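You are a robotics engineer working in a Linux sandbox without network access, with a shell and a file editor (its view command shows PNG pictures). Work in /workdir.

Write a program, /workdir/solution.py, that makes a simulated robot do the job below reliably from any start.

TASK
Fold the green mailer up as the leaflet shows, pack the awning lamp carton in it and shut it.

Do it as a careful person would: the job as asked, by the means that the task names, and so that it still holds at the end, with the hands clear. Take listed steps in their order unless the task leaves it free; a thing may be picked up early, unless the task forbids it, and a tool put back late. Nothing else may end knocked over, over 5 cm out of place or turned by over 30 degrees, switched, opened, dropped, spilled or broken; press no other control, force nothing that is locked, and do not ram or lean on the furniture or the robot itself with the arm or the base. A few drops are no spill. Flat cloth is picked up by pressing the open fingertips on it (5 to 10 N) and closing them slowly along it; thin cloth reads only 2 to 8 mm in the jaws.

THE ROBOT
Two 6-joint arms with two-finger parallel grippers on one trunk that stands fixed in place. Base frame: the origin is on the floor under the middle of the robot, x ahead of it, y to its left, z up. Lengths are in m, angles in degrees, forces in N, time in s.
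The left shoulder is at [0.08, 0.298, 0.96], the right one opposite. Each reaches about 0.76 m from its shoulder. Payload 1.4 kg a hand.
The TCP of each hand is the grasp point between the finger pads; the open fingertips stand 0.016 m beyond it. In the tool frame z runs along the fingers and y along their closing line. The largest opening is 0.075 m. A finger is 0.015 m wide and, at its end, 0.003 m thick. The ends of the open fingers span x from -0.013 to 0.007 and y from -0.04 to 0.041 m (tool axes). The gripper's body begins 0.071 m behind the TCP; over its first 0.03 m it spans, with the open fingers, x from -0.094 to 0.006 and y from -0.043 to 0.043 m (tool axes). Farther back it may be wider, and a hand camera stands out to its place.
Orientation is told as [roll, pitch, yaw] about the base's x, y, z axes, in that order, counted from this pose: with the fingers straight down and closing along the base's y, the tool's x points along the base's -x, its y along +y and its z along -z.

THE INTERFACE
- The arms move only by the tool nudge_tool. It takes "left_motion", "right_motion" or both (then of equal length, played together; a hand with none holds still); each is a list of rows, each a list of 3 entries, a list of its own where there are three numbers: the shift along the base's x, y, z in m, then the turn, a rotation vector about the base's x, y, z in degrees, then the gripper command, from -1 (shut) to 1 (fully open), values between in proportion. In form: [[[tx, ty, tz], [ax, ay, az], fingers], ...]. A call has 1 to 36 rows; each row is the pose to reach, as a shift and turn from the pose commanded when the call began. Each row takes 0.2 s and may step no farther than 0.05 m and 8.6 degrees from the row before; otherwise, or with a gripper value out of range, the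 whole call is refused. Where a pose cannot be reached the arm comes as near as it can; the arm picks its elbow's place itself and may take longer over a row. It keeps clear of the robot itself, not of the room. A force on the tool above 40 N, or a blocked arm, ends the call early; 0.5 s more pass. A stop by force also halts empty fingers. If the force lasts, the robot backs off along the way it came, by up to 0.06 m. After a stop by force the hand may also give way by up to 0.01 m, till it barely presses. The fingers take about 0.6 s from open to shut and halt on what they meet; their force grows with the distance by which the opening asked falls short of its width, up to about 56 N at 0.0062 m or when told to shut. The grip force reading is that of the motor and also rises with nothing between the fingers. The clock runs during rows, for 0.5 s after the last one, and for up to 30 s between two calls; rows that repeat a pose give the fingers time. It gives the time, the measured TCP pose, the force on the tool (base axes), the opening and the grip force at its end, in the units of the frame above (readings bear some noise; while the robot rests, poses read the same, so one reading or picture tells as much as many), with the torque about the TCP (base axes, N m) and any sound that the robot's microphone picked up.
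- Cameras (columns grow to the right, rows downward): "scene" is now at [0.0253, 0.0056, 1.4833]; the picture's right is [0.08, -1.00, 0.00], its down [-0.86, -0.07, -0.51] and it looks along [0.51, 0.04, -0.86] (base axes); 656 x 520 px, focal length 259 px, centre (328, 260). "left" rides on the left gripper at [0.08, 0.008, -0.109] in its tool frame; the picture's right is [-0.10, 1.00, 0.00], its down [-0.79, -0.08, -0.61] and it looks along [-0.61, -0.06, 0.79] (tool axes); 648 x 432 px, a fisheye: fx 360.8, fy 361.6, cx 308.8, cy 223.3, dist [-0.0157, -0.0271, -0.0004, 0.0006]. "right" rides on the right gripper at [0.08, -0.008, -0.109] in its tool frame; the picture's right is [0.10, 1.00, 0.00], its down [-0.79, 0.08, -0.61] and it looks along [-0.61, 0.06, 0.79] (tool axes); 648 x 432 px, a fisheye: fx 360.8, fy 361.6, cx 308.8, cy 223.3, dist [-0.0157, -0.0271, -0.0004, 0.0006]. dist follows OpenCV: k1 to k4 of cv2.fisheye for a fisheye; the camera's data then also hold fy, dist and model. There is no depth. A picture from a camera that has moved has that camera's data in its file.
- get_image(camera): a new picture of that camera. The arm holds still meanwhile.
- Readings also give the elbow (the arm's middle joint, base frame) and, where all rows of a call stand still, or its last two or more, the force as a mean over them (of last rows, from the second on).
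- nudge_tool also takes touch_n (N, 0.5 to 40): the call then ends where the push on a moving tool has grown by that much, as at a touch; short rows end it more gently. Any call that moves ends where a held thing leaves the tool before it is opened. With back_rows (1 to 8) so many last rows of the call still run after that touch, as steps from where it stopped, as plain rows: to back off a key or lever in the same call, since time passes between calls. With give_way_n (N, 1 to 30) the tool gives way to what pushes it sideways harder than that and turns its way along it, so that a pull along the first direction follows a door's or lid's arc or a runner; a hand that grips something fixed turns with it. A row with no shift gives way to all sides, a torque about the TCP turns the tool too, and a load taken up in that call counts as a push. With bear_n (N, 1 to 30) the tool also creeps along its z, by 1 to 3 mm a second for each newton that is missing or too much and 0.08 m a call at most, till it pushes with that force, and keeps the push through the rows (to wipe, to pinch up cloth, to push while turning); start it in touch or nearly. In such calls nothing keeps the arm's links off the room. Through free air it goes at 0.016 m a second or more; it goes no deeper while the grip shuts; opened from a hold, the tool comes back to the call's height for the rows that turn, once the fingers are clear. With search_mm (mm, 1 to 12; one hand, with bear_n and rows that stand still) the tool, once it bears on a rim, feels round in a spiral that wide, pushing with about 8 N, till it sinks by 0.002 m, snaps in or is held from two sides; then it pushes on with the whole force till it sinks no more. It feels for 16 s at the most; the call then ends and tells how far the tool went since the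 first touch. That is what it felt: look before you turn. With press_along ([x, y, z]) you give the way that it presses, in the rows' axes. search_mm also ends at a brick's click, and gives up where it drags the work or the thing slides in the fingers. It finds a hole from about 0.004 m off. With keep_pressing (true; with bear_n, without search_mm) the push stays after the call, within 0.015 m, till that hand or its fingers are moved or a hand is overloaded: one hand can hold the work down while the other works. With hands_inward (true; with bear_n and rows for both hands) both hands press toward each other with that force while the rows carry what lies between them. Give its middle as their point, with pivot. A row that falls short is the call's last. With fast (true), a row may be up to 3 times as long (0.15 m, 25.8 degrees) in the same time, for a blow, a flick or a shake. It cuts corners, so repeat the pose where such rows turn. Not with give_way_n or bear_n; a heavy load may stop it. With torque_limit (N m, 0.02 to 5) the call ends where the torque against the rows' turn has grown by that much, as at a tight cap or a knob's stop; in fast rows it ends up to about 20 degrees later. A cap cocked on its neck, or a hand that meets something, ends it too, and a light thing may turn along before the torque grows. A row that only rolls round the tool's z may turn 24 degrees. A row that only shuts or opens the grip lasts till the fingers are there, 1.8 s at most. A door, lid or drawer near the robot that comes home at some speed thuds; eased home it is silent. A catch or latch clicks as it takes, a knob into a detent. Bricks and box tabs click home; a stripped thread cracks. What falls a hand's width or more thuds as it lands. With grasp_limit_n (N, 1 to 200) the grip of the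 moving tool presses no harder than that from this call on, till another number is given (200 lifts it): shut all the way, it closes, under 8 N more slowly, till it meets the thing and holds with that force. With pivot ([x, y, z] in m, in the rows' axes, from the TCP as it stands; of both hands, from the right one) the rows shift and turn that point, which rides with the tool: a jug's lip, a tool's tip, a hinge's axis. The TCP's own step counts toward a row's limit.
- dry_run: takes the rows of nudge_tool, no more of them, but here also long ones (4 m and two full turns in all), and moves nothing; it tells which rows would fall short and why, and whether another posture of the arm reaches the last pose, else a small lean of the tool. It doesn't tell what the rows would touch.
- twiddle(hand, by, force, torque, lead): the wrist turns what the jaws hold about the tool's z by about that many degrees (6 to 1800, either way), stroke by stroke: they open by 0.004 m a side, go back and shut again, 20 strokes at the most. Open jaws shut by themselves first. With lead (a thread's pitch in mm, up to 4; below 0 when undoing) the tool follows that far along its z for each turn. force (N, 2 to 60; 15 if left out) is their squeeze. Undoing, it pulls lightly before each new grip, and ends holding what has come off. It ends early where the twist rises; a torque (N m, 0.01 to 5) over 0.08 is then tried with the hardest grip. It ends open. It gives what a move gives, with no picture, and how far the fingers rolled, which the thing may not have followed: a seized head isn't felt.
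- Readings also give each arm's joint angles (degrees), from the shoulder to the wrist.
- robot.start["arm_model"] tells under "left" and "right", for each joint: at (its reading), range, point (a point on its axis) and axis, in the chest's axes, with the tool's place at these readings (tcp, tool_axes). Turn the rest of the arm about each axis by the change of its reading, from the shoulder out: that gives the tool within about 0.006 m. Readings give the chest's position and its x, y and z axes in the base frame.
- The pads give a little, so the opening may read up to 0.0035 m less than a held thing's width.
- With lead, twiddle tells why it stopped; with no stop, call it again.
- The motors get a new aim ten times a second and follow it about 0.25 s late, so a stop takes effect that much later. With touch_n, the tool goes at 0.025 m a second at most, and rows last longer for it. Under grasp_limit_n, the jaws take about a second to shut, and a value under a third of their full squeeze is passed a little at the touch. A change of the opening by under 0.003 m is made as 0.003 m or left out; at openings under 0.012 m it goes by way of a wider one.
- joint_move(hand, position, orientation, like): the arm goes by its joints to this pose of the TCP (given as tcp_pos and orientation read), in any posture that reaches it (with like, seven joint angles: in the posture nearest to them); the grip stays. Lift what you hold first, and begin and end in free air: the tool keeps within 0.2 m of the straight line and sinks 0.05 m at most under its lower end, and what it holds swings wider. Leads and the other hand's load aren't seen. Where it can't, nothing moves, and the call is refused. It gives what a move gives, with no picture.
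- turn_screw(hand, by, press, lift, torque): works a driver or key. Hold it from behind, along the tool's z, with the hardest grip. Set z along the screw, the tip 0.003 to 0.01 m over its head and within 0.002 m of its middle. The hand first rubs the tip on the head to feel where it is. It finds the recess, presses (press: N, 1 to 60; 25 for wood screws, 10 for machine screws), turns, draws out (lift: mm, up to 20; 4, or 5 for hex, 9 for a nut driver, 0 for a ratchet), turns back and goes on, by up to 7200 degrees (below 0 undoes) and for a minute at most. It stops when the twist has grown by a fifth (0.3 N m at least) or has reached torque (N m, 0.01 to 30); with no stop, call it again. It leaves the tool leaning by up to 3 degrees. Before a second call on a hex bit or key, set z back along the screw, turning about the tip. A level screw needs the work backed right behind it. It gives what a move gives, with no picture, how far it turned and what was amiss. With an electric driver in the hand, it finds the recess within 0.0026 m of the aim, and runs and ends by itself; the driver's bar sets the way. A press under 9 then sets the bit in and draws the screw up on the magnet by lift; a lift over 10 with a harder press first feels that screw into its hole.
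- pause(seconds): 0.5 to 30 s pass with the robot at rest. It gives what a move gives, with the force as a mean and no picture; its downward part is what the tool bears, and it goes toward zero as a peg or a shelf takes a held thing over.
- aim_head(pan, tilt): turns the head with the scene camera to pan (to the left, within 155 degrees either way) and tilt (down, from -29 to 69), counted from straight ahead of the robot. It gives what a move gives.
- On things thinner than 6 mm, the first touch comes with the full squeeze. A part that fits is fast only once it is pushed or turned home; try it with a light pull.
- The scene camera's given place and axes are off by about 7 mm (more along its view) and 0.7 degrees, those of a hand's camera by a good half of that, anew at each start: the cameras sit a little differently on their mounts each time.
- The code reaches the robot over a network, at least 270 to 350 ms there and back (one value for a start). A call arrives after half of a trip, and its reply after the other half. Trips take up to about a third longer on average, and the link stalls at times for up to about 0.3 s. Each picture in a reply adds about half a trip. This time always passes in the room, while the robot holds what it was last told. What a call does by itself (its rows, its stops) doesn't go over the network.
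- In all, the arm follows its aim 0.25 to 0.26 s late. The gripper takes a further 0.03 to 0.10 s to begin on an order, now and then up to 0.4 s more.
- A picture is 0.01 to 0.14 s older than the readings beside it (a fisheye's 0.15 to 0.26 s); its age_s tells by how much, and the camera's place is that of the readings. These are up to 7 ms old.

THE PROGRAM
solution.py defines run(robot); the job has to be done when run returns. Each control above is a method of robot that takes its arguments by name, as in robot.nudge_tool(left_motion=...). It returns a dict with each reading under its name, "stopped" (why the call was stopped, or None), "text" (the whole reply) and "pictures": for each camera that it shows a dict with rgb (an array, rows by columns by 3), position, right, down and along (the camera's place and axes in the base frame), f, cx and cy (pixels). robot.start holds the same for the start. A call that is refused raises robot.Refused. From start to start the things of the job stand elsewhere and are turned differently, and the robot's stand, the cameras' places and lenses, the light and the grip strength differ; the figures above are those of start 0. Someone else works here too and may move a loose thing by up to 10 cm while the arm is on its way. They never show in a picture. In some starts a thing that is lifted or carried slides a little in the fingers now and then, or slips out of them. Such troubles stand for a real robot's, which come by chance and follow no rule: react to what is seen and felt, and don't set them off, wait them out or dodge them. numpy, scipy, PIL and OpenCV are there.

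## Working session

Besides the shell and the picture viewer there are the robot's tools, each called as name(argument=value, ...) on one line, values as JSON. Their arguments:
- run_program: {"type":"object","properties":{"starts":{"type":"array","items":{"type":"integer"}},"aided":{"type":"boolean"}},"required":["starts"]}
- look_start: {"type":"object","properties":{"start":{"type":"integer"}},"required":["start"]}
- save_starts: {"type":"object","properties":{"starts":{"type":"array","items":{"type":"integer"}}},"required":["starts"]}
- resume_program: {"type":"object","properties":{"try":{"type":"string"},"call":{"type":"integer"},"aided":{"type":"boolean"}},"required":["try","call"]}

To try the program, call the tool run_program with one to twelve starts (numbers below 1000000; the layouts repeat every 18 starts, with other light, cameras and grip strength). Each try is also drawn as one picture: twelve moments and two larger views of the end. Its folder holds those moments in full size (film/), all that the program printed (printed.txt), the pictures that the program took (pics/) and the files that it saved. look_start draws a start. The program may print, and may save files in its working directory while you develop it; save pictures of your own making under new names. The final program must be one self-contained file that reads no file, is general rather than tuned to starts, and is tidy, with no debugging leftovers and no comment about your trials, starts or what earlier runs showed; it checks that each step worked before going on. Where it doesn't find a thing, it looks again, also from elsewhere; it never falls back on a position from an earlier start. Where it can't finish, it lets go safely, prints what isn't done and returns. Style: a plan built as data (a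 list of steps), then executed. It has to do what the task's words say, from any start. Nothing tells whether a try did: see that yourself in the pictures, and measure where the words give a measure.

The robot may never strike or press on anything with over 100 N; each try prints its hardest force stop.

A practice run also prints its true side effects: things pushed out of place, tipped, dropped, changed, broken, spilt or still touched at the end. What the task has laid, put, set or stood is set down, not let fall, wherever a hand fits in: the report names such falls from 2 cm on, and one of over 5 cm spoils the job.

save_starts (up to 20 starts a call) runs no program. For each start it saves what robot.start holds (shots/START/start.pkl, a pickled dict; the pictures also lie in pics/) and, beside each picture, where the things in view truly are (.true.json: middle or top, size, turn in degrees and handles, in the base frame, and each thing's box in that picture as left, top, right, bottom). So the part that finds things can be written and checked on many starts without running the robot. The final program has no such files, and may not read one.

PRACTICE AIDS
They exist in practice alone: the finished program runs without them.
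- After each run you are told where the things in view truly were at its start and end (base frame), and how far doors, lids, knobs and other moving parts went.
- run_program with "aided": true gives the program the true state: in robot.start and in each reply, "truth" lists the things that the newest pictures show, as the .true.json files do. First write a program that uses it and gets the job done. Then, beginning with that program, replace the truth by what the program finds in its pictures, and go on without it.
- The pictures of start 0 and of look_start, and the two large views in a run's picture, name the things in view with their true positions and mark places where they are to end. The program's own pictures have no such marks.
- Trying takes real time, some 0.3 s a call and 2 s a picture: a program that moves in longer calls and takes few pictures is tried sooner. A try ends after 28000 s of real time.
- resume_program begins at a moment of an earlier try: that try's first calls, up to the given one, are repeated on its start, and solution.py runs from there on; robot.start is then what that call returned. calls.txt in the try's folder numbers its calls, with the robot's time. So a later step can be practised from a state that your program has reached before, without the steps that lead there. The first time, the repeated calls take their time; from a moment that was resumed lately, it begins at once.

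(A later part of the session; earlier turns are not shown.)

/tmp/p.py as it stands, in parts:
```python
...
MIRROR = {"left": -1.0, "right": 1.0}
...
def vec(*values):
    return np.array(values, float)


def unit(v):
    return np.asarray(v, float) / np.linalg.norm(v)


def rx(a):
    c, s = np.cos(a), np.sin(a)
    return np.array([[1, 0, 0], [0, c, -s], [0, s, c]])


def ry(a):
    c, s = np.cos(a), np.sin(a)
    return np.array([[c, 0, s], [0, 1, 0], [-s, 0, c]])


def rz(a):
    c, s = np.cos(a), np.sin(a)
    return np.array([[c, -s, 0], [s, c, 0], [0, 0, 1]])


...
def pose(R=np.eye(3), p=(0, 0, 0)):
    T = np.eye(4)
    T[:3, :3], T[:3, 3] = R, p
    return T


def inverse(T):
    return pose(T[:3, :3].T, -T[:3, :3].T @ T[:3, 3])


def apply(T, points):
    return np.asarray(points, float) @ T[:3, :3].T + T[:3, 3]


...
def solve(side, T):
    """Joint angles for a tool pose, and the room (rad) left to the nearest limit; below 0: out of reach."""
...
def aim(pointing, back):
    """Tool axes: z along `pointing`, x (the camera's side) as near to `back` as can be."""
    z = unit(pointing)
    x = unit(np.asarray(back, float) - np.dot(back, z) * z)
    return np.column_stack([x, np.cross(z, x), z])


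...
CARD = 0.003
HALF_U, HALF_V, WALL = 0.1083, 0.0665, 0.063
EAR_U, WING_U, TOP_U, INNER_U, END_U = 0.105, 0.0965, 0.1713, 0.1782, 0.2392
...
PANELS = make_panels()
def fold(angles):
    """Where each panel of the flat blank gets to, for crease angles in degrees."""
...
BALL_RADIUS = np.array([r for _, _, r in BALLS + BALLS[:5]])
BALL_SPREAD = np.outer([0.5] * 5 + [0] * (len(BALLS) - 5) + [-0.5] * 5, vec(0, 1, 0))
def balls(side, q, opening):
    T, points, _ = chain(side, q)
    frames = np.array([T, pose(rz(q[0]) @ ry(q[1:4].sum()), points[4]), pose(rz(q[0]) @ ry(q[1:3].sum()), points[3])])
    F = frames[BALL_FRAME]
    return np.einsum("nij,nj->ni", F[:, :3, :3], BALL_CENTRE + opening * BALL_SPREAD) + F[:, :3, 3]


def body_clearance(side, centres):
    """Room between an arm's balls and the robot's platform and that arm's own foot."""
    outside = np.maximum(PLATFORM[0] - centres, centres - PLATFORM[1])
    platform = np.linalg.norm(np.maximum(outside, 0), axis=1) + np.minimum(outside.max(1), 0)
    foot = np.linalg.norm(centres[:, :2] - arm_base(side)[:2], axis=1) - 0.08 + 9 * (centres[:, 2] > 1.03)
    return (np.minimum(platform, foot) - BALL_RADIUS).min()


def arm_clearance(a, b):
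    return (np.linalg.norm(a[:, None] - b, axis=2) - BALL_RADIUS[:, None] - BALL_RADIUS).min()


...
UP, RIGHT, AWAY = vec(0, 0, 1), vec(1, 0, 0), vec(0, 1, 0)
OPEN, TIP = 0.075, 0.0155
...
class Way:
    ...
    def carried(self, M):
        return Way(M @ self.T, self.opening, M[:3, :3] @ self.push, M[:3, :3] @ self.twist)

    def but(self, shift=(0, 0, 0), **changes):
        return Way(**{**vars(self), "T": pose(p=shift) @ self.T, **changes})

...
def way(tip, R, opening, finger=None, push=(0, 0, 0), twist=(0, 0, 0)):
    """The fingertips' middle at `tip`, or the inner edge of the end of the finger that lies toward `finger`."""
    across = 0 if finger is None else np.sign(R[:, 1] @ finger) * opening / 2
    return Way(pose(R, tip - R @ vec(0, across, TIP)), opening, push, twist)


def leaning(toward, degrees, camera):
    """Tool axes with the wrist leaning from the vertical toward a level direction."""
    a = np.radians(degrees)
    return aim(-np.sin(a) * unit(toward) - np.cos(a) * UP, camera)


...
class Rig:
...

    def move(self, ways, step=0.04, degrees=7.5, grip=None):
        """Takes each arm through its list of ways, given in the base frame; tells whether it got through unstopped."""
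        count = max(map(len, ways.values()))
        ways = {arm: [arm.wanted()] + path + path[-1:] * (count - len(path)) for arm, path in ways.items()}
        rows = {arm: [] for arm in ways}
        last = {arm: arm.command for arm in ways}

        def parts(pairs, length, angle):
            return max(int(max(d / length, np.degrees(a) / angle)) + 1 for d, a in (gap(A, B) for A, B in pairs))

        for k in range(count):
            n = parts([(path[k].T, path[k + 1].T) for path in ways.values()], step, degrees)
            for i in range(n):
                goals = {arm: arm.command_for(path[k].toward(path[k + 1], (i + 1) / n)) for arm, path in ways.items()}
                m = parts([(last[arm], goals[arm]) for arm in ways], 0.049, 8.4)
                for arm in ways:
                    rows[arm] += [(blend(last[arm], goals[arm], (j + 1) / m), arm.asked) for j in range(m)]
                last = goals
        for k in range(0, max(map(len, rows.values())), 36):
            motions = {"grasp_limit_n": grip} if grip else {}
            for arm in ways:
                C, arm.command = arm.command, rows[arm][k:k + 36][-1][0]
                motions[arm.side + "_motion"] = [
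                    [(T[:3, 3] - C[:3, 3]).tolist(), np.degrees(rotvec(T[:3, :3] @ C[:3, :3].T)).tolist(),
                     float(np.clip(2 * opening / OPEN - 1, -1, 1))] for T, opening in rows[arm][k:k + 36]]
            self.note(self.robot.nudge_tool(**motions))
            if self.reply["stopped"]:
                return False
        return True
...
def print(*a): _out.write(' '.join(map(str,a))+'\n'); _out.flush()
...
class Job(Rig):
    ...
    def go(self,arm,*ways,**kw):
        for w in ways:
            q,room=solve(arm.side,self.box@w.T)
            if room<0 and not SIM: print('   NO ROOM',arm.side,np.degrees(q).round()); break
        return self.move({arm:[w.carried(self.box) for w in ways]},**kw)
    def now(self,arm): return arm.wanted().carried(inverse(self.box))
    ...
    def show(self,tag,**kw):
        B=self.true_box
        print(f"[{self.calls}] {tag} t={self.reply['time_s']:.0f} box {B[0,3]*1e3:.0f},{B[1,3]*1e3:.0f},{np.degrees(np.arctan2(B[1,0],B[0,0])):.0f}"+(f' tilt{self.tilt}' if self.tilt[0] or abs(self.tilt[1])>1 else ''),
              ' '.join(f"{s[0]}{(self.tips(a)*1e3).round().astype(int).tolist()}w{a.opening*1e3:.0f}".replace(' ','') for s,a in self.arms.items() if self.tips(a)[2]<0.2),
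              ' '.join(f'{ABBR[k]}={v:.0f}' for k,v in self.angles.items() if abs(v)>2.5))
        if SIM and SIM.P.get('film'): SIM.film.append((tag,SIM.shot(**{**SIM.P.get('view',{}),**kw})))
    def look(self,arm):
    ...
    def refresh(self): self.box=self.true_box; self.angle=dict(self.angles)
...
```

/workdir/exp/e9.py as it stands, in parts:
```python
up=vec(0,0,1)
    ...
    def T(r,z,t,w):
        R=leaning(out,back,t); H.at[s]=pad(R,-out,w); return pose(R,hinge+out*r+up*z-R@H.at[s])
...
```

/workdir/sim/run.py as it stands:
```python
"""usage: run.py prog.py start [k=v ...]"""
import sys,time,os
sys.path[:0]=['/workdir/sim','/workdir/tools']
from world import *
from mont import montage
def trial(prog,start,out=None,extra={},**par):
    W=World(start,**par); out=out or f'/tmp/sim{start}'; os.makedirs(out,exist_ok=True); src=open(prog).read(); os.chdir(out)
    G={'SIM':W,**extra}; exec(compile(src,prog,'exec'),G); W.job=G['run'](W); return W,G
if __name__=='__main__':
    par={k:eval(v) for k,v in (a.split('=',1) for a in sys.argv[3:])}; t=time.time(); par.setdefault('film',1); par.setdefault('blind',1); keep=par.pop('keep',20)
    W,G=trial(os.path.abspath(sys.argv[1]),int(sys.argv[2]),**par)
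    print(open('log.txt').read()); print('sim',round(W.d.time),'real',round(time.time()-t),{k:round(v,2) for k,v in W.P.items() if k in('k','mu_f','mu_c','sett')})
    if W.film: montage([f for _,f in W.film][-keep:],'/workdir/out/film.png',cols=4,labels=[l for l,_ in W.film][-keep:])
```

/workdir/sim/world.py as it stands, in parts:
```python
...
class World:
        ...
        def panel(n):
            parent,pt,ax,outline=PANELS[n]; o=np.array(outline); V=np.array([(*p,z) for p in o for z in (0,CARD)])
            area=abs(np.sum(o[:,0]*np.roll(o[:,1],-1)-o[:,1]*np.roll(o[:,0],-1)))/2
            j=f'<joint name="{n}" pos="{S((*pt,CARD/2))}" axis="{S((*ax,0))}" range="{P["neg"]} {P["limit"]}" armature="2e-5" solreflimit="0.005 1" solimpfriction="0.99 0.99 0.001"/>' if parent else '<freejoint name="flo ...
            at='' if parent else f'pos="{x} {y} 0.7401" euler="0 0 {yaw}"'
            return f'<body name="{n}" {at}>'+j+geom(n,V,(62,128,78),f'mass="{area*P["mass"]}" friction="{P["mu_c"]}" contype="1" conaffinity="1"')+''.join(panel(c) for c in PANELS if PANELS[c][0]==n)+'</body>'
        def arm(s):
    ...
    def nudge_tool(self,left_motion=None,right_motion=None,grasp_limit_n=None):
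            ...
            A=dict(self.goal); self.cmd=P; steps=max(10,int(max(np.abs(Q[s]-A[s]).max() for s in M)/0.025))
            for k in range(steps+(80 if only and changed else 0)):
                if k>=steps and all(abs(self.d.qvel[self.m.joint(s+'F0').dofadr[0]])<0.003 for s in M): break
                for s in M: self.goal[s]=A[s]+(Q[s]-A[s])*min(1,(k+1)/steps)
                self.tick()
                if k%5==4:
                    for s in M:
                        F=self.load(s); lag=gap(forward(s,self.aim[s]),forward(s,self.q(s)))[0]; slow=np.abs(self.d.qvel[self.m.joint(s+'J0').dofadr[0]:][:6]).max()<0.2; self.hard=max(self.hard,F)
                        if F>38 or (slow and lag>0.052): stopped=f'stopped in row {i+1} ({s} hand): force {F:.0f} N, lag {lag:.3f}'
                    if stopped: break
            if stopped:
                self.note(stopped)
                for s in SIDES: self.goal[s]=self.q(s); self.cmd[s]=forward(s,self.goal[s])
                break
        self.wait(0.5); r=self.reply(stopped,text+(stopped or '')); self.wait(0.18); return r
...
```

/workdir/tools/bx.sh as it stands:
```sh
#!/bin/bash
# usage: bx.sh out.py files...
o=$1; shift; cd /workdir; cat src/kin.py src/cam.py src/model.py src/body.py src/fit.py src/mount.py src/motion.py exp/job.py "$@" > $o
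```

```bash
cd /workdir && sed -i 's/lag>0.052/lag>0.078/' sim/world.py && cat > exp/steps.py <<'E'


def crease(name, angles={}):
    """A panel's crease in the mailer's frame: a point on it, and its direction."""
    parent, point, axis, _ = PANELS[name]
    M = fold(angles)[parent]
    return apply(M, vec(*point, CARD / 2)), M[:3, :3] @ vec(*axis, 0)


def steps(a, b, size):
    return np.linspace(a, b, int(np.ceil(abs(b - a) / size)) + 1)[1:]


def along(w, distance):
    return w.but(shift=distance * w.T[:3, 2])


def slack(w):
    return w.but(push=(0, 0, 0), twist=(0, 0, 0))


def place_at(x, y, yaw):
    return pose(rz(np.radians(yaw)), (x, y, 0.74))


def room(job, arm, w, other=None):
    """How much room an arm has at a way: to its joints' limits, the robot's body, the table and the other arm."""
    q, turning = solve(arm.side, job.box @ w.T)
    centres = balls(arm.side, q, w.opening)
    over_table = (centres[:, 2] - BALL_RADIUS - job.box[2, 3])[BALL_SPREAD[:, 1] == 0].min()
    found = [turning * 0.15, body_clearance(arm.side, centres), over_table]
    if other is not None:
        found.append(arm_clearance(centres, balls(other.side, other.want + other.offset, other.opening)))
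    return min(found)


def first_with_room(job, arm, options, make, need=0.01):
    """The first option whose ways leave the arm room enough, else the one that leaves most."""
    rooms = []
    for option in options:
        rooms.append(min(room(job, arm, w, job.other(arm)) for w in make(option)))
        if rooms[-1] >= need:
            break
    if max(rooms) < need or len(rooms) > 1: print('   option', options[int(np.argmax(rooms))], round(max(rooms), 3))
    return options[int(np.argmax(rooms))]


def travel(job, arm, goal, height=0.11):
    """Up, across and down to a way."""
    lift = lambda w: w.but(shift=UP * max(0, height - w.T[2, 3]))
    job.go(arm, lift(slack(job.now(arm))), lift(goal), goal, step=0.047, degrees=8.2)


def park(job, arm):
    here = slack(job.now(arm))
    goal = way(vec(0.33, -0.46 * MIRROR[arm.side], 0.93), leaning(vec(-1, 0, 0), 0, vec(-1, 0, 0)), OPEN).carried(inverse(job.box))
    job.go(arm, here.but(shift=UP * max(0, 0.12 - here.T[2, 3])), goal, step=0.047, degrees=8.2)


def pry(job, arm, name, root, out, length, camera, slants=range(0, 41, 4)):
    """Starts a flat panel: one finger holds its root down, the other lifts its end by friction."""
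    def at(r, z, lean, opening, push=(0, 0, 0)):
        a = np.radians(slant)
        return way(root + r * out + (z + 0.006 * abs(np.sin(a))) * UP, leaning(out, lean, camera) @ ry(-a), opening, -out, push)

    def extremes(option):
        nonlocal slant
        slant = option
        return [at(start, z, lean, OPEN) for z, lean in ((0, 2), (0.06, 2), (0.0, -40), (0.04, -40))]

    start, slant = length + 0.004 - OPEN, 0
    slant = first_with_room(job, arm, slants, extremes)
    travel(job, arm, at(start, 0.05, 2, OPEN))
    job.look(arm)
    job.go(arm, at(start, 0.02, 2, OPEN), step=0.02)
    job.look(arm)
    down = at(start, 0.003, 2, OPEN, -14 * UP)
    job.go(arm, at(start, 0.008, 2, OPEN), slack(down), down.but(push=-5 * UP), down.but(push=-10 * UP), down, down, step=0.005)
    job.go(arm, *[down.but(opening=length - 0.002)] * 3, grip=200)
    width = arm.opening
    start += (OPEN - width) / 2
    tilted = [at(start, 0.003 + 0.0025 * np.sin(np.radians(a)), -a, width, -14 * UP).but(opening=0) for a in np.linspace(0, 40, 11)]
    job.go(arm, *tilted, grip=6)
    job.show('tilted')
    job.go(arm, at(start, 0.008, -40, width).but(opening=OPEN), at(start, 0.04, -40, width).but(opening=OPEN), at(start, 0.07, -10, OPEN), grip=200)
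    job.show('pried ' + name)


def hold(job, arm, spot, camera, leans, force=12):
    """Presses the floor down with shut fingers."""
    make = lambda lean: way(spot + 0.004 * UP, leaning(camera, lean, camera), 0)
    w = make(first_with_room(job, arm, leans, lambda lean: [make(lean), make(lean).but(shift=0.08 * UP)]))
    travel(job, arm, w.but(shift=0.05 * UP, opening=OPEN))
    job.look(arm)
    job.go(arm, w.but(shift=0.05 * UP), w.but(shift=0.02 * UP), w, w.but(push=-0.5 * force * UP), w.but(push=-force * UP), step=0.015)
    job.show('holds')


def spring(name, angle):
    """The moment with which a crease pushes back when it is first folded to an angle."""
    length = {"front": 0.21, "back": 0.21, "lid": 0.19, "flap": 0.185, "ear": 0.058, "outer": 0.133, "wing": 0.12, "inner": 0.127}
    return STIFFNESS * length[name.split()[-1]] * np.radians(angle - 0.62 * max(0, angle - 15))


STIFFNESS = 1.1


def sweep(job, arm, name, root, out, length, camera, lean, to=138, slants=range(0, 41, 4), depth=0.02):
    """Shut fingers go under a pried panel's end and fold it up."""
    job.refresh()
    face = np.radians(90 - lean + 12)
    down_face = -np.cos(face) * out - np.sin(face) * UP

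    def at(angle, slant, loaded=True):
        a = np.radians(angle)
        radial, normal = np.cos(a) * out + np.sin(a) * UP, np.cos(a) * UP - np.sin(a) * out
        edge = root + length * radial
        tip = edge + min(depth, (edge[2] - 0.004) / np.sin(face)) * down_face if a < face else edge - depth * radial
        R = leaning(out, lean, camera) @ ry(-np.radians(slant))
        return way(tip + 0.003 * out, R, 0, push=loaded * normal * spring(name, angle) / (length - depth))

    start = max(job.angle[name], 6)
    slant = first_with_room(job, arm, slants, lambda s: [at(start, s).but(shift=0.02 * out), at(start, s).but(shift=0.02 * out + 0.06 * UP), at(90, s), at(to, s)])
    under = at(start, slant, False)
    travel(job, arm, under.but(shift=0.02 * out + 0.03 * UP, opening=OPEN * 0.5), 0.08)
    job.look(arm)
    path = [at(a, slant) for a in steps(start, to, 7)]
    job.go(arm, under.but(shift=0.02 * out + 0.03 * UP), under.but(shift=0.015 * out + 0.012 * UP), under.but(shift=0.012 * out + 0.003 * UP), under.but(shift=0.006 * out), under, *path, path[-1], step=0.01)
    job.show('swept ' + name)
    job.go(arm, *[at(a, slant, False) for a in (to - 20, to - 45, 65)], at(65, slant, False).but(shift=0.012 * out + 0.05 * UP), step=0.02)
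    job.show('left')


def ear_hold(name, angles, slant, opening):
    """A hand about a back ear, its fingers slanting from the ear's length toward the wall's top."""
    M, s = fold(angles)[name], MIRROR[name.split()[0]]
    a = np.radians(slant)
    R = M[:3, :3] @ aim(vec(-s * np.cos(a), -np.sin(a), 0), vec(s * np.sin(a), -np.cos(a), 0))
    return way(apply(M, vec(s * (EAR_U + 0.04), HALF_V + 0.03, CARD / 2)) + TIP * R[:, 2], R, opening)


def raise_back(job, arm, name):
    job.refresh()
    p, ax = crease('back')
    slant = first_with_room(job, arm, range(12, -41, -4), lambda g: [along(ear_hold(name, job.angle, g, 0.04), -d) for d in (0, 0.06)])
    travel(job, arm, along(ear_hold(name, job.angle, slant, 0.05), -0.06))
    job.look(arm)
    around = ear_hold(name, job.angle, slant, 0.04)
    job.go(arm, around, step=0.02)
    job.go(arm, *[around.but(opening=0)] * 3, grip=10)
    job.show('pinched')

    def at(wall, final):
        w = ear_hold(name, {**job.angle, 'back': wall}, slant + (final - slant) * wall / 90, 0)
        arm_to = w.T[:3, 3] - p
        radius = arm_to - (arm_to @ ax) * ax
        return w.but(push=np.cross(ax, radius) / (radius @ radius) * (spring('back', wall) + 0.1))

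    final = first_with_room(job, arm, range(64, 91, 4), lambda g: [at(90, g), at(60, g)])
    job.go(arm, *[at(a, final) for a in steps(0, 94, 6)])
    job.show('wall up')


def drag(job, arm, goal):
    held = slack(job.now(arm)).but(push=-3 * UP)
    job.go(arm, held, held, grip=200)
    job.go(arm, held.carried(inverse(job.box) @ goal), step=0.012, degrees=3)
    job.refresh()
    job.show('dragged')
E
python3 - <<'E'
s=open('/workdir/src/motion.py').read()
s=s.replace('''    def move(self, ways''','''    def other(self, arm):
        return self.arms["left" if arm.side == "right" else "right"]

    def move(self, ways''')
open('/workdir/src/motion.py','w').write(s)
E
cat > exp/m1.py <<'E'
def main(job):
    s='left' if job.box[1,3]>0 else 'right'; L=job.arms[s]; R=job.other(L); o=L.out; name=s+' back ear'
    root=o*EAR_U+0.093*AWAY
    park(job,R)
    pry(job,L,name,root,o,0.0624,-AWAY)
    hold(job,R,-0.04*o-0.01*AWAY,-o,range(25,46,5))
    sweep(job,L,name,root,o,0.0624,-AWAY,40)
    raise_back(job,L,name)
    park(job,R)
    drag(job,L,place_at(0.37,np.clip(job.box[1,3],-0.2,0.2),-90))
E
tools/bx.sh /tmp/p.py exp/steps.py exp/m1.py && for i in 4 14 17 1; do python3 sim/run.py /tmp/p.py $i | cut -c1-150; done
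```

```text
   option 12 0.053
[8] tilted t=14 box 422,78,-110 l[-129,93,25]w57 r[528,93,194]w75 LBE=40
   TEXT 9 stopped in row 1 (left hand): force 45 N, lag 0.062
[9] pried left back ear t=15 box 421,76,-110 l[-143,90,31]w75 r[526,94,194]w75 
   option 35 0.011
[12] holds t=22 box 421,76,-110 l[-142,90,31]w75 r[41,-11,7]w0 
   option 24 0.033
[15] swept left back ear t=32 box 421,76,-110 l[-91,97,25]w0 r[41,-11,7]w0 LBE=131
[16] left t=34 box 421,75,-110 l[-127,91,76]w0 r[40,-10,7]w0 LBE=70
   option -12 0.032
[20] pinched t=40 box 421,75,-110 l[-109,100,10]w3 r[40,-10,7]w0 LBE=66
[21] wall up t=44 box 419,77,-109 l[-112,57,24]w10 r[40,-10,7]w0 back=55 lid=-3 LBE=78
   TEXT 22 stopped in row 1 (right hand): force 14 N, lag 0.083
[24] dragged t=49 box 347,95,-104 l[-107,47,20]w2 r[37,62,10]w0 back=67 lid=-4 LBE=85

sim 49 real 6 {'k': 1.37, 'mu_f': 0.85, 'mu_c': 0.6, 'sett': 0.59}
[8] tilted t=13 box 248,163,-89 l[-129,93,24]w59 r[628,71,190]w75 LBE=41
[9] pried left back ear t=15 box 248,160,-89 l[-144,93,77]w75 r[625,72,190]w75 LBE=18
[12] holds t=23 box 248,160,-89 l[-144,93,77]w75 r[42,-11,6]w0 LBE=19
[15] swept left back ear t=32 box 248,160,-89 l[-80,93,33]w0 r[42,-11,6]w0 LBE=131
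[16] left t=34 box 248,160,-89 l[-138,92,88]w0 r[42,-11,6]w0 LBE=77
[20] pinched t=40 box 248,160,-89 l[-111,93,25]w3 r[41,-11,6]w0 LBE=76
   option 88 0.013
[21] wall up t=44 box 246,160,-89 l[-108,62,28]w10 r[41,-10,6]w0 back=37 lid=-4 LBE=89
   TEXT 24 stopped in row 2 (left hand): force 47 N, lag 0.011
[24] dragged t=52 box 217,183,-106 l[-104,38,20]w0 r[587,289,192]w75 back=57 LBE=91

sim 52 real 6 {'k': 1.3, 'mu_f': 0.81, 'mu_c': 0.56, 'sett': 0.65}
[8] tilted t=14 box 395,291,-61 l[-130,94,23]w58 r[633,-433,196]w75 LBE=40
[9] pried left back ear t=16 box 396,288,-61 l[-146,92,77]w75 r[630,-432,196]w75 LBE=14
   option 45 -0.106
   TEXT 10 out of reach, approached as far as the arm can: row 19 (right: out of reach [ 48.  77. -75. -21. -40. -57.]) 
   TEXT 12 out of reach, approached as far as the arm can: row 1 (right: out of reach [ 51.  84. -76. -28. -43. -60.]) 
[12] holds t=25 box 396,288,-61 l[-146,92,77]w75 r[58,-58,7]w0 LBE=16
   TEXT 13 out of reach, approached as far as the arm can: row 1 (right: out of reach [ 51.  95. -73. -30. -40. -59.]) 
   TEXT 15 out of reach, approached as far as the arm can: row 1 (right: out of reach [ 51.  95. -73. -30. -40. -59.]) 
[15] swept left back ear t=34 box 397,288,-61 l[-80,93,34]w0 r[57,-57,7]w0 LBE=131
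   TEXT 16 out of reach, approached as far as the arm can: row 1 (right: out of reach [ 51.  95. -73. -30. -40. -59.]) 
[16] left t=36 box 397,289,-61 l[-138,92,89]w0 r[56,-56,7]w0 LBE=72
   TEXT 17 out of reach, approached as far as the arm can: row 1 (right: out of reach [ 51.  95. -73. -30. -40. -59.]) 
   TEXT 19 out of reach, approached as far as the arm can: row 1 (right: out of reach [ 51.  95. -73. -30. -40. -59.]) 
   TEXT 20 out of reach, approached as far as the arm can: row 1 (right: out of reach [ 51.  95. -73. -30. -40. -59.]) 
[20] pinched t=42 box 397,289,-61 l[-113,93,24]w3 r[56,-56,7]w0 LBE=71
   TEXT 21 out of reach, approached as far as the arm can: row 1 (right: out of reach [ 51.  95. -73. -30. -40. -59.]) 
[21] wall up t=46 box 395,288,-60 l[-112,49,29]w10 r[56,-55,7]w0 back=61 lid=-3 LBE=81
   TEXT 22 out of reach, approached as far as the arm can: row 1 (right: out of reach [ 51.  89. -68. -30. -41. -59.]) stopped in row 1 (right hand): 
   TEXT 23 out of reach, approached as far as the arm can: row 1 (right: out of reach [ 51.  88. -75. -32. -44. -59.]) 
   TEXT 24 out of reach, approached as far as the arm can: row 1 (right: out of reach [ 51.  88. -75. -32. -44. -59.]) 
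[24] dragged t=52 box 394,175,-81 tilt(1, 2) l[-125,27,20]w0 r[-41,-12,10]w0 back=85 lid=-12 LBE=63

sim 52 real 5 {'k': 1.31, 'mu_f': 0.75, 'mu_c': 0.53, 'sett': 0.61}
   option 16 0.015
[8] tilted t=14 box 400,-87,-133 l[-347,-429,190]w75 r[128,92,25]w58 RBE=40
[9] pried right back ear t=17 box 402,-84,-133 l[-345,-427,190]w75 r[146,92,78]w75 RBE=15
[12] holds t=25 box 402,-84,-133 l[-40,-12,6]w0 r[146,92,78]w75 RBE=17
[15] swept right back ear t=34 box 402,-84,-133 l[-40,-12,6]w0 r[80,93,32]w0 RBE=131
[16] left t=36 box 402,-84,-133 l[-40,-12,6]w0 r[139,92,88]w0 RBE=78
[20] pinched t=42 box 402,-84,-133 l[-40,-11,6]w0 r[111,94,26]w3 RBE=77
[21] wall up t=46 box 401,-83,-134 l[-40,-11,6]w0 r[110,41,25]w6 back=68 RBE=83
   TEXT 24 stopped in row 2 (right hand): force 39 N, lag 0.012
[24] dragged t=54 box 452,-99,-152 l[-155,-549,191]w75 r[129,27,10]w0 back=88 lid=-10 RBE=58 RW=-12

sim 55 real 8 {'k': 1.11, 'mu_f': 0.99, 'mu_c': 0.47, 'sett': 0.66}
```

```bash
cd /workdir && python3 - <<'E'
s=open('exp/steps.py').read()
s=s[:s.index('def hold(job')]
s+='''def hold(job, arm, spot, postures, force=10):
    """Presses the floor down with shut fingers; a posture is (bearing of the camera from the robot's side outward, lean)."""
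    def make(posture):
        a = np.radians(posture[0])
        camera = np.sin(a) * arm.out - np.cos(a) * AWAY
        return way(spot + 0.004 * UP, leaning(camera, posture[1], camera), 0)

    w = make(first_with_room(job, arm, postures, lambda p: [make(p), make(p).but(shift=0.08 * UP)]))
    travel(job, arm, w.but(shift=0.07 * UP, opening=OPEN), 0.13)
    job.look(arm)
    job.go(arm, w.but(shift=0.07 * UP), w.but(shift=0.02 * UP), w, w.but(push=-0.5 * force * UP), w.but(push=-force * UP), step=0.015)
    job.show('holds')


def let_go(job, arm):
    here = job.now(arm)
    job.go(arm, here.but(push=0.5 * here.push), slack(here), slack(here).but(shift=0.03 * UP), slack(here).but(shift=0.12 * UP))


def spring(name, angle):
    """The moment with which a crease pushes back when it is first folded to an angle."""
    length = {"front": 0.21, "back": 0.21, "lid": 0.19, "flap": 0.185, "ear": 0.058, "outer": 0.133, "wing": 0.12, "inner": 0.127}
    return STIFFNESS * length[name.split()[-1]] * np.radians(angle - 0.62 * max(0, angle - 15))


STIFFNESS = 1.1
FINGER_PROFILE = np.array([(-0.07, -0.094, 0.027), (-0.055, -0.075, 0.025), (-0.033, -0.045, 0.016), (-0.0111, -0.026, 0.0073), (0.016, -0.0076, 0.0025)])
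SHUT_FINGERS = np.array([(x, side * np.interp(z, *FINGER_PROFILE[:, [0, 2]].T), z - TIP) for z in np.linspace(-0.07, 0.016, 44)
                         for x in np.linspace(np.interp(z, *FINGER_PROFILE[:, :2].T), 0.006, 9) for side in (-1, 1)])


def inside(name, points):
    """Which points of the flat blank lie on a panel."""
    hull = cv2.convexHull(np.float32(PANELS[name][3]))[:, 0]
    edges, to = np.roll(hull, -1, 0) - hull, points[:, None, :2] - hull
    return np.all(edges[:, 0] * to[..., 1] - edges[:, 1] * to[..., 0] >= 0, axis=1)


def behind(names, angles, point, R):
    """Where the tip of shut fingers is when they touch panels from outside, as near to a point of the first as can be."""
    placed = fold(angles)
    tip, normal = apply(placed[names[0]], point), placed[names[0]][:3, 2]
    sunk = 0.0
    for name in names:
        points = apply(inverse(placed[name]), tip + SHUT_FINGERS @ R.T)
        sunk = max([sunk, *points[inside(name, points), 2]])
    return tip - sunk * normal, normal


def sweep(job, arm, name, near, far, postures, to, also=()):
    """Shut fingers get behind a panel and fold it. They touch at `near`, or toward `far` while the table is in the way."""
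    job.refresh()
    pivot, axis = crease(name, job.angle)

    def at(angle, R, loaded=True):
        for t in np.linspace(0, 1, 13):
            tip, normal = behind((name, *also), {**job.angle, name: angle}, vec(*near, 0) * (1 - t) + t * vec(*far, 0), R)
            if tip[2] >= 0.005:
                break
        lever = max(np.cross(tip - pivot, normal) @ axis, 0.035)
        return way(np.maximum(tip, (-1, -1, 0.004)), R, 0, push=loaded * normal * spring(name, angle) / lever)

    start = job.angle[name]
    M = fold(job.angle)[name]
    outward = M[:3, :3] @ unit(vec(*far, 0) - vec(*near, 0))
    flat = M[2, 2] > 0.85
    aside = unit(outward * (1, 1, 0)) if flat else unit(0.6 * outward - M[:3, 2] * (1, 1, 0))
    k = first_with_room(job, arm, range(len(postures)), lambda k: [w for R in [postures[k]] for w in (
        at(start, R).but(shift=0.02 * aside), at(start, R).but(shift=0.02 * aside + 0.06 * UP), at(80, R), at(to, R))])
    R = postures[k]
    under = at(start, R, False)
    travel(job, arm, under.but(shift=0.025 * aside + 0.05 * UP, opening=OPEN), 0.12)
    job.look(arm)
    path = [at(a, R) for a in steps(start, to, 7)]
    job.go(arm, *[under.but(shift=a * aside + b * UP) for a, b in ((0.025, 0.05), (0.022, 0.015), (0.016, 0.003), (0.007, 0), (0, 0))], *path, path[-1], step=0.015)
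    job.show('swept ' + name)
    rest = 0.62 * (min(to, 130) - 15) - 10
    free = at(rest, R, False)
    job.go(arm, *[at(a, R, False) for a in steps(to, rest, 25)], along(free, -0.03).but(shift=0.01 * UP), along(free, -0.04).but(shift=0.06 * UP), step=0.02)
    job.show('left')


def slanted(R, slants):
    return [R @ ry(-np.radians(a)) for a in slants]


def on_ear(name, angles, d):
    """The point on an ear's top edge at a distance from its crease."""
    side, end = name.split()[:2]
    return apply(fold(angles)[name], vec(MIRROR[side] * (EAR_U + d), (0.1272 - 0.07 * d) * (1 if end == "back" else -1), CARD / 2))


def raise_back(job, arm, stay):
    """The far finger pushes the back wall up by its ear's top edge; to stay, the near finger lands on the front ear."""
    job.refresh()
    name = arm.side + " back ear"
    pivot, axis = crease("back")

    def at(wall, posture, loaded=True, opening=OPEN):
        angles = {**job.angle, "back": wall}
        tip = on_ear(name, angles, 0.032)
        R = rx(np.radians(posture[1])) @ leaning(arm.out, posture[0], arm.out)
        push = unit(np.cross(axis, tip - pivot) * 0.5 / 0.068 - fold(angles)["back"][:3, 1])
        push *= loaded * (spring("back", wall) + 0.03) / (np.cross(tip - pivot, push) @ axis)
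        return way(tip, R, opening, AWAY, push)

    start = job.angle["back"]
    posture = first_with_room(job, arm, [(a, b) for b in (0, 8, 16) for a in (10, 20)], lambda p: [
        at(start, p).but(shift=0.015 * AWAY), at(start, p).but(shift=0.015 * AWAY + 0.06 * UP), at(90, p)])
    first = at(start, posture, False)
    clear = fold(job.angle)["back"][:3, 1] * 0.012
    travel(job, arm, first.but(shift=clear + 0.05 * UP))
    job.look(arm)
    path = [at(a, posture) for a in steps(start, 94, 6)]
    job.go(arm, first.but(shift=clear + 0.02 * UP), first.but(shift=clear), first, *path, path[-1], step=0.015)
    job.show('wall up')
    if not stay:
        job.go(arm, *[at(a, posture, False) for a in steps(90, 30, 15)], at(30, posture, False).but(shift=0.07 * UP))
        job.show('left')
        return
    R = leaning(arm.out, posture[0], arm.out)
    middle = (on_ear(name, {**job.angle, "back": 90}, 0.032) + on_ear(arm.side + " front ear", {**job.angle, "front": 90}, 0.032)) / 2
    down = way(middle, R, 0.064, push=-12 * UP)
    job.go(arm, path[-1].but(push=path[-1].push - 3 * UP), down.but(opening=0.07, push=-8 * UP), down, down, grip=200)
    job.show('on ears')


def ear_hold(name, angles, slant, opening):
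    """A hand about a back ear, its fingers slanting from the ear's length toward the wall's top."""
    M, s = fold(angles)[name], MIRROR[name.split()[0]]
    a = np.radians(slant)
    R = M[:3, :3] @ aim(vec(-s * np.cos(a), -np.sin(a), 0), vec(s * np.sin(a), -np.cos(a), 0))
    return way(apply(M, vec(s * (EAR_U + 0.04), HALF_V + 0.03, CARD / 2)) + 0.008 * R[:, 2], R, opening)


def drag(job, arm, goal):
    job.refresh()
    name = arm.side + " back ear"
    slant = first_with_room(job, arm, range(36, -1, -4), lambda g: [along(ear_hold(name, job.angle, g, 0.04), -d) for d in (0, 0.06)])
    travel(job, arm, along(ear_hold(name, job.angle, slant, OPEN), -0.06))
    job.look(arm)
    around = ear_hold(name, job.angle, slant, 0.04)
    held = around.but(opening=0)
    job.go(arm, along(around, -0.04), around, held, held, held, step=0.02, grip=30)
    job.show('pinched')
    held = held.carried(inverse(job.box) @ goal)
    job.go(arm, held, step=0.015, degrees=4)
    job.go(arm, held.but(opening=0.04), held.but(opening=0.04), along(held, -0.06).but(opening=0.04), grip=200)
    job.refresh()
    job.show('dragged')


def roll(job, arm):
    """One finger rolls the inner wall over the ears and down while the other stays outside; then they squeeze it home."""
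    job.refresh()
    outer, top, inner = (f"{arm.side} {n}" for n in ("outer", "top", "inner"))
    s, v = MIRROR[arm.side], -0.03
    a0, t0, i0 = (job.angle[n] for n in (outer, top, inner))

    def at(turned, slant, loaded=True):
        rise = min(90.0, turned - t0 - i0)
        share = (turned - rise - t0 - i0) / (180 - t0 - i0)
        M = fold({outer: rise, top: t0 + share * (90 - t0), inner: i0 + share * (90 - i0)})[inner]
        tip = apply(M, vec(s * (INNER_U + 0.042), v, 0)) + arm.out * np.interp(turned, (90, 180), (0.0025, 0))
        lean = np.interp(turned, (165, 205), (35, 0))
        opening = 0.06 if turned < 170 else min(0.06, (HALF_U + CARD / 2 - s * tip[0]) / np.cos(np.radians(lean)))
        push = M[:3, 2] * np.interp(turned, (60, 130, 270), (0.8, 1.5, 3)) * loaded
        if turned > 180:
            push = push * (0, 0, 1) - 0.5 * UP
        return way(tip, leaning(arm.out, lean, -AWAY) @ ry(-np.radians(slant)), opening, -arm.out, push)

    start = a0 + t0 + i0
    slant = first_with_room(job, arm, range(6, 31, 4), lambda g: [at(a, g) for a in (start, 170, 205, 270)])
    first = at(start, slant, False)
    travel(job, arm, first.but(shift=0.025 * arm.out + 0.03 * UP, opening=OPEN), 0.14)
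    job.look(arm)
    job.go(arm, first.but(shift=0.02 * arm.out), first, *[at(a, slant) for a in steps(start, 180, 7)], step=0.015, grip=20)
    job.show('over')
    job.go(arm, *[at(a, slant) for a in steps(180, 225, 6)], step=0.015)
    job.show('half')
    job.go(arm, *[at(a, slant) for a in steps(225, 270, 6)], *[at(270, slant).but(opening=0)] * 3, step=0.015)
    job.show('squeezed')
    done = at(270, slant, False)
    done = done.but(opening=0.035)
    job.go(arm, done, done, done.but(shift=0.07 * UP), grip=200)
    job.show('rolled')
'''
open('exp/steps.py','w').write(s)
E
cat > exp/m1.py <<'E'
def plan(job):
    s='left' if job.box[1,3]>0 else 'right'; s=job.memo.setdefault('side',s); L=job.arms[s]; R=job.other(L); o=L.out; m=MIRROR[s]; t=R.side
    across=[(b,l) for l in (25,35,45) for b in (90,70,50,30)]
    def flap(a): g=MIRROR[a.side]; return (sweep,a,a.side+' outer',(g*0.158,-0.03),(g*0.238,-0.03),slanted(leaning(a.out,40,-AWAY),range(8,41,4)),92,(a.side+' top',a.side+' inner'))
    def front_ear(a): g=MIRROR[a.side]; return (sweep,a,a.side+' front ear',(g*0.148,-0.1),(g*0.166,-0.1),[leaning(a.out,l,a.out) for l in (35,25,15)],138)
    def pry_flap(a): return (pry,a,a.side+' inner',a.out*INNER_U-0.04*AWAY,a.out,0.061,-AWAY,range(12,41,4))
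    return [(park,R),
      (pry,L,s+' back ear',o*EAR_U+0.093*AWAY,o,0.0624,-AWAY),
      (hold,R,-0.05*o-0.015*AWAY,across),
      (sweep,L,s+' back ear',(m*0.147,0.093),(m*0.1665,0.093),slanted(leaning(o,40,-AWAY),range(0,41,4)),138),
      (raise_back,L,False),(let_go,R),(park,R),
      (drag,L,place_at(0.37,np.clip(job.box[1,3],-0.2,0.2),-90)),
      (pry,L,'front',0.04*o-HALF_V*AWAY,-AWAY,0.0629,-o,(0,)), pry_flap(L),
      (hold,R,-0.06*o+0.02*AWAY,across),
      (sweep,L,'front',(m*0.04,-0.109),(m*0.04,-0.1285),[leaning(-AWAY,l,-o) for l in (35,30,25)],138),
      front_ear(L), flap(L), (let_go,R),(park,L), pry_flap(R), (park,R),
      (hold,L,0.05*o,[(0,0),(0,10),(0,20)]),
      front_ear(R),
      (sweep,R,t+' back ear',(-m*0.147,0.105),(-m*0.1665,0.105),slanted(leaning(-o,45,-AWAY),range(20,41,4)),138),
      flap(R),(raise_back,R,True),(let_go,L),(roll,L),
      (let_go,R),(park,R),(hold,L,0.06*o-0.035*AWAY,[(0,8)]),(roll,R)]
def main(job):
    P=plan(job); a,b=globals().get('RANGE',(0,99))
    for k,(f,*args) in list(enumerate(P))[a:b]:
        print('==',k,f.__name__,args[0].side); f(job,*args)
E
tools/bx.sh /tmp/p.py exp/steps.py exp/m1.py && python3 sim/run.py /tmp/p.py 2 keep=48 | cut -c1-190
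```

```text
== 0 park right
== 1 pry left
[8] tilted t=13 box 342,137,-78 l[-130,93,24]w58 r[588,-153,190]w75 LBE=40
[9] pried left back ear t=15 box 342,134,-78 l[-145,93,77]w75 r[586,-152,190]w75 LBE=15
== 2 hold right
[12] holds t=23 box 342,134,-78 l[-145,93,77]w75 r[51,-17,6]w0 LBE=16
== 3 sweep left
[15] swept left back ear t=33 box 342,134,-78 l[-80,93,34]w0 r[51,-17,6]w0 LBE=131
[16] left t=35 box 343,134,-78 l[-154,92,128]w0 r[51,-17,6]w0 LBE=70
== 4 raise_back left
[19] wall up t=45 box 342,134,-78 l[-116,-1,60]w75 r[51,-17,6]w0 back=89 lid=-7 LBE=74
[20] left t=47 box 342,134,-78 l[-118,66,126]w75 r[51,-16,6]w0 back=36 lid=-4 LBE=70
== 5 let_go right
== 6 park right
== 7 drag left
[25] pinched t=60 box 346,129,-77 l[-118,69,42]w2 r[571,-146,194]w75 back=35 lid=-6 LBE=67
[27] dragged t=64 box 373,135,-89 l[-137,71,99]w40 r[595,-47,194]w75 back=37 lid=-5 LBE=67
== 8 pry left
[34] tilted t=78 box 372,135,-90 l[-40,-91,24]w59 r[594,-44,194]w75 front=41 back=36 lid=-5 LBE=68
[35] pried front t=80 box 374,135,-90 l[-40,-104,76]w75 r[594,-45,194]w75 front=15 back=36 lid=-5 LBE=68
== 9 pry left
[42] tilted t=94 box 375,135,-89 l[-201,-42,24]w56 r[595,-48,194]w75 front=16 back=35 lid=-5 LBE=68 LI=41
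[43] pried left inner t=96 box 376,133,-89 l[-214,-39,78]w75 r[592,-51,194]w75 front=16 back=35 lid=-5 LBE=68 LI=17
== 10 hold right
[46] holds t=104 box 376,133,-89 l[-214,-39,78]w75 r[60,16,6]w0 front=16 back=35 lid=-5 LBE=68 LI=17
== 11 sweep left
   option 2 -0.036
   TEXT 47 out of reach, approached as far as the arm can: row 13 (left: the arm would meet the robot's body) 
   TEXT 49 out of reach, approached as far as the arm can: row 1 (left: the arm would meet the robot's body) 
[49] swept front t=115 box 376,133,-89 l[-44,-27,34]w0 r[60,17,6]w0 front=16 back=35 lid=-5 LBE=68 LI=17
[50] left t=118 box 376,133,-89 l[-40,-114,130]w0 r[59,17,6]w0 front=16 back=35 lid=-5 LBE=68 LI=17
== 12 sweep left
   option 1 0.029
   TEXT 51 out of reach, approached as far as the arm can: row 9 (left: the arm would meet the robot's body) 
[53] swept left front ear t=132 box 376,132,-89 l[-81,-95,41]w0 r[59,17,6]w0 front=6 back=35 lid=-5 LFE=130 LBE=68 LI=17
[54] left t=135 box 376,132,-89 l[-165,-92,132]w0 r[59,17,6]w0 front=15 back=35 lid=-5 LFE=69 LBE=68 LI=17
== 13 sweep left
[57] swept left outer t=145 box 376,132,-89 l[-112,-30,51]w0 r[58,17,6]w0 front=16 back=35 lid=-5 LFE=90 LBE=92 LO=91 LT=4 LI=18
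[58] left t=148 box 376,132,-89 l[-190,-36,100]w0 r[58,17,6]w0 front=16 back=35 lid=-5 LFE=69 LBE=69 LO=45 LT=5 LI=17
== 14 let_go right
== 15 park left
== 16 pry right
[67] tilted t=166 box 376,130,-89 l[-330,-36,192]w75 r[196,-41,17]w43 front=16 back=35 lid=-5 LFE=68 LBE=68 LO=43 LT=4 LI=17 RT=-8 RI=9
[68] pried right inner t=168 box 375,128,-88 l[-333,-35,192]w75 r[209,-40,77]w75 front=16 back=35 lid=-5 LFE=68 LBE=68 LO=43 LT=4 LI=17 RI=13
== 17 park right
== 18 hold left
[72] holds t=177 box 375,128,-88 l[-51,-1,3]w0 r[585,-63,192]w75 front=16 back=36 lid=-5 LFE=68 LBE=68 LO=43 LT=4 LI=17 RI=14
== 19 sweep right
[75] swept right front ear t=189 box 377,131,-88 l[-50,-2,3]w0 r[82,-95,38]w0 front=7 back=37 lid=-5 LFE=68 LBE=68 LO=43 LT=4 LI=17 RFE=130 RI=14
[76] left t=192 box 377,131,-88 l[-50,-2,3]w0 r[168,-91,131]w0 front=16 back=36 lid=-5 LFE=68 LBE=68 LO=43 LT=4 LI=17 RFE=69 RI=14
== 20 sweep right
[79] swept right back ear t=203 box 378,132,-87 l[-49,-2,3]w0 r[78,81,52]w0 front=16 back=31 lid=-4 LFE=68 LBE=68 LO=43 LT=4 LI=17 RFE=68 RBE=130 RI=14
[80] left t=206 box 378,132,-87 l[-49,-3,3]w0 r[158,60,139]w0 front=16 back=36 lid=-5 LFE=68 LBE=68 LO=43 LT=4 LI=17 RFE=68 RBE=69 RI=14
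== 21 sweep right
[83] swept right outer t=214 box 374,133,-90 l[-49,-3,3]w0 r[116,-27,48]w0 front=16 back=35 lid=-4 LFE=68 LBE=68 LO=43 LT=4 LI=17 RFE=85 RBE=86 RO=85 RT=4 RI=15
[84] left t=217 box 373,134,-90 l[-48,-2,3]w0 r[195,-19,97]w0 front=16 back=37 lid=-4 LFE=68 LBE=68 LO=43 LT=4 LI=17 RFE=69 RBE=69 RO=40 RT=6 RI=15
== 22 raise_back right
   option (20, 0) 0.04
[87] wall up t=225 box 372,134,-91 l[-48,-2,3]w0 r[113,6,66]w75 front=16 back=76 lid=-15 LFE=68 LBE=72 LO=42 LT=4 LI=17 RFE=68 RBE=79 RO=40 RT=5 RI=14
[88] on ears t=226 box 372,134,-91 l[-48,-2,3]w0 r[122,9,64]w64 front=16 back=76 lid=-17 LFE=68 LBE=72 LO=40 LT=4 LI=17 RFE=68 RBE=71 RO=39 RT=4 RI=14
== 23 let_go left
== 24 roll left
[92] over t=237 box 371,112,-90 tilt(38, 67) l[-115,-28,60]w52 r[131,-6,42]w64 front=16 back=76 lid=-3 LFE=68 LBE=68 LO=-130 LT=21 LI=74 RFE=67 RBE=70 RO=38 RT=4 RI=14
[93] half t=240 box 368,116,-87 tilt(26, 48) l[-146,-28,45]w38 r[134,-10,45]w64 front=16 back=79 lid=-4 LFE=68 LBE=88 LO=-106 LT=33 LI=85 LW=-4 RFE=67 RBE=65 RO=26 RT=4 RI=14
[94] squeezed t=243 box 366,61,-90 tilt(11, 20) l[-162,-27,35]w2 r[80,-11,27]w64 front=16 back=36 lid=-7 LFE=68 LBE=69 LO=-52 LT=41 LI=88 RFE=67 RBE=66 RO=34 RT=4 RI=14
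[95] rolled t=245 box 368,43,-89 tilt(14, 25) l[-183,-20,93]w35 r[62,-15,27]w64 front=16 back=36 lid=-7 LFE=68 LBE=69 LO=-64 LT=30 LI=55 RFE=67 RBE=66 RO=34 RT=4 RI=14
== 25 let_go right
== 26 park right
== 27 hold left
[100] holds t=257 box 369,40,-89 l[-61,-35,4]w0 r[499,-46,193]w75 front=16 back=36 lid=-6 LFE=68 LBE=68 LT=28 LI=54 RFE=67 RBE=67 RO=34 RT=4 RI=14
== 28 roll right
   option 22 0.013
[103] over t=266 box 370,41,-89 l[-61,-35,4]w0 r[65,-28,83]w52 front=16 back=31 lid=-6 LFE=68 LBE=68 LT=28 LI=54 RFE=105 RBE=111 RO=104 RT=36 RI=14
[104] half t=268 box 370,40,-89 l[-61,-35,4]w0 r[58,-25,68]w38 front=16 back=30 lid=-6 LFE=68 LBE=68 LT=28 LI=54 RFE=114 RBE=122 RO=110 RT=54 RI=13
[105] squeezed t=272 box 371,40,-88 l[-61,-35,4]w0 r[63,-20,58]w0 front=17 back=26 lid=-6 LFE=68 LBE=68 LT=28 LI=54 RFE=129 RBE=132 RO=125 RT=47 RI=18
   TEXT 106 stopped in row 2 (right hand): force 17 N, lag 0.079
[106] rolled t=273 box 372,40,-88 l[-61,-35,4]w0 r[47,-19,64]w35 front=16 back=25 lid=-4 LFE=68 LBE=68 LT=28 LI=54 RFE=127 RBE=130 RO=125 RT=40 RI=17

sim 273 real 25 {'k': 0.96, 'mu_f': 0.79, 'mu_c': 0.57, 'sett': 0.59}
```

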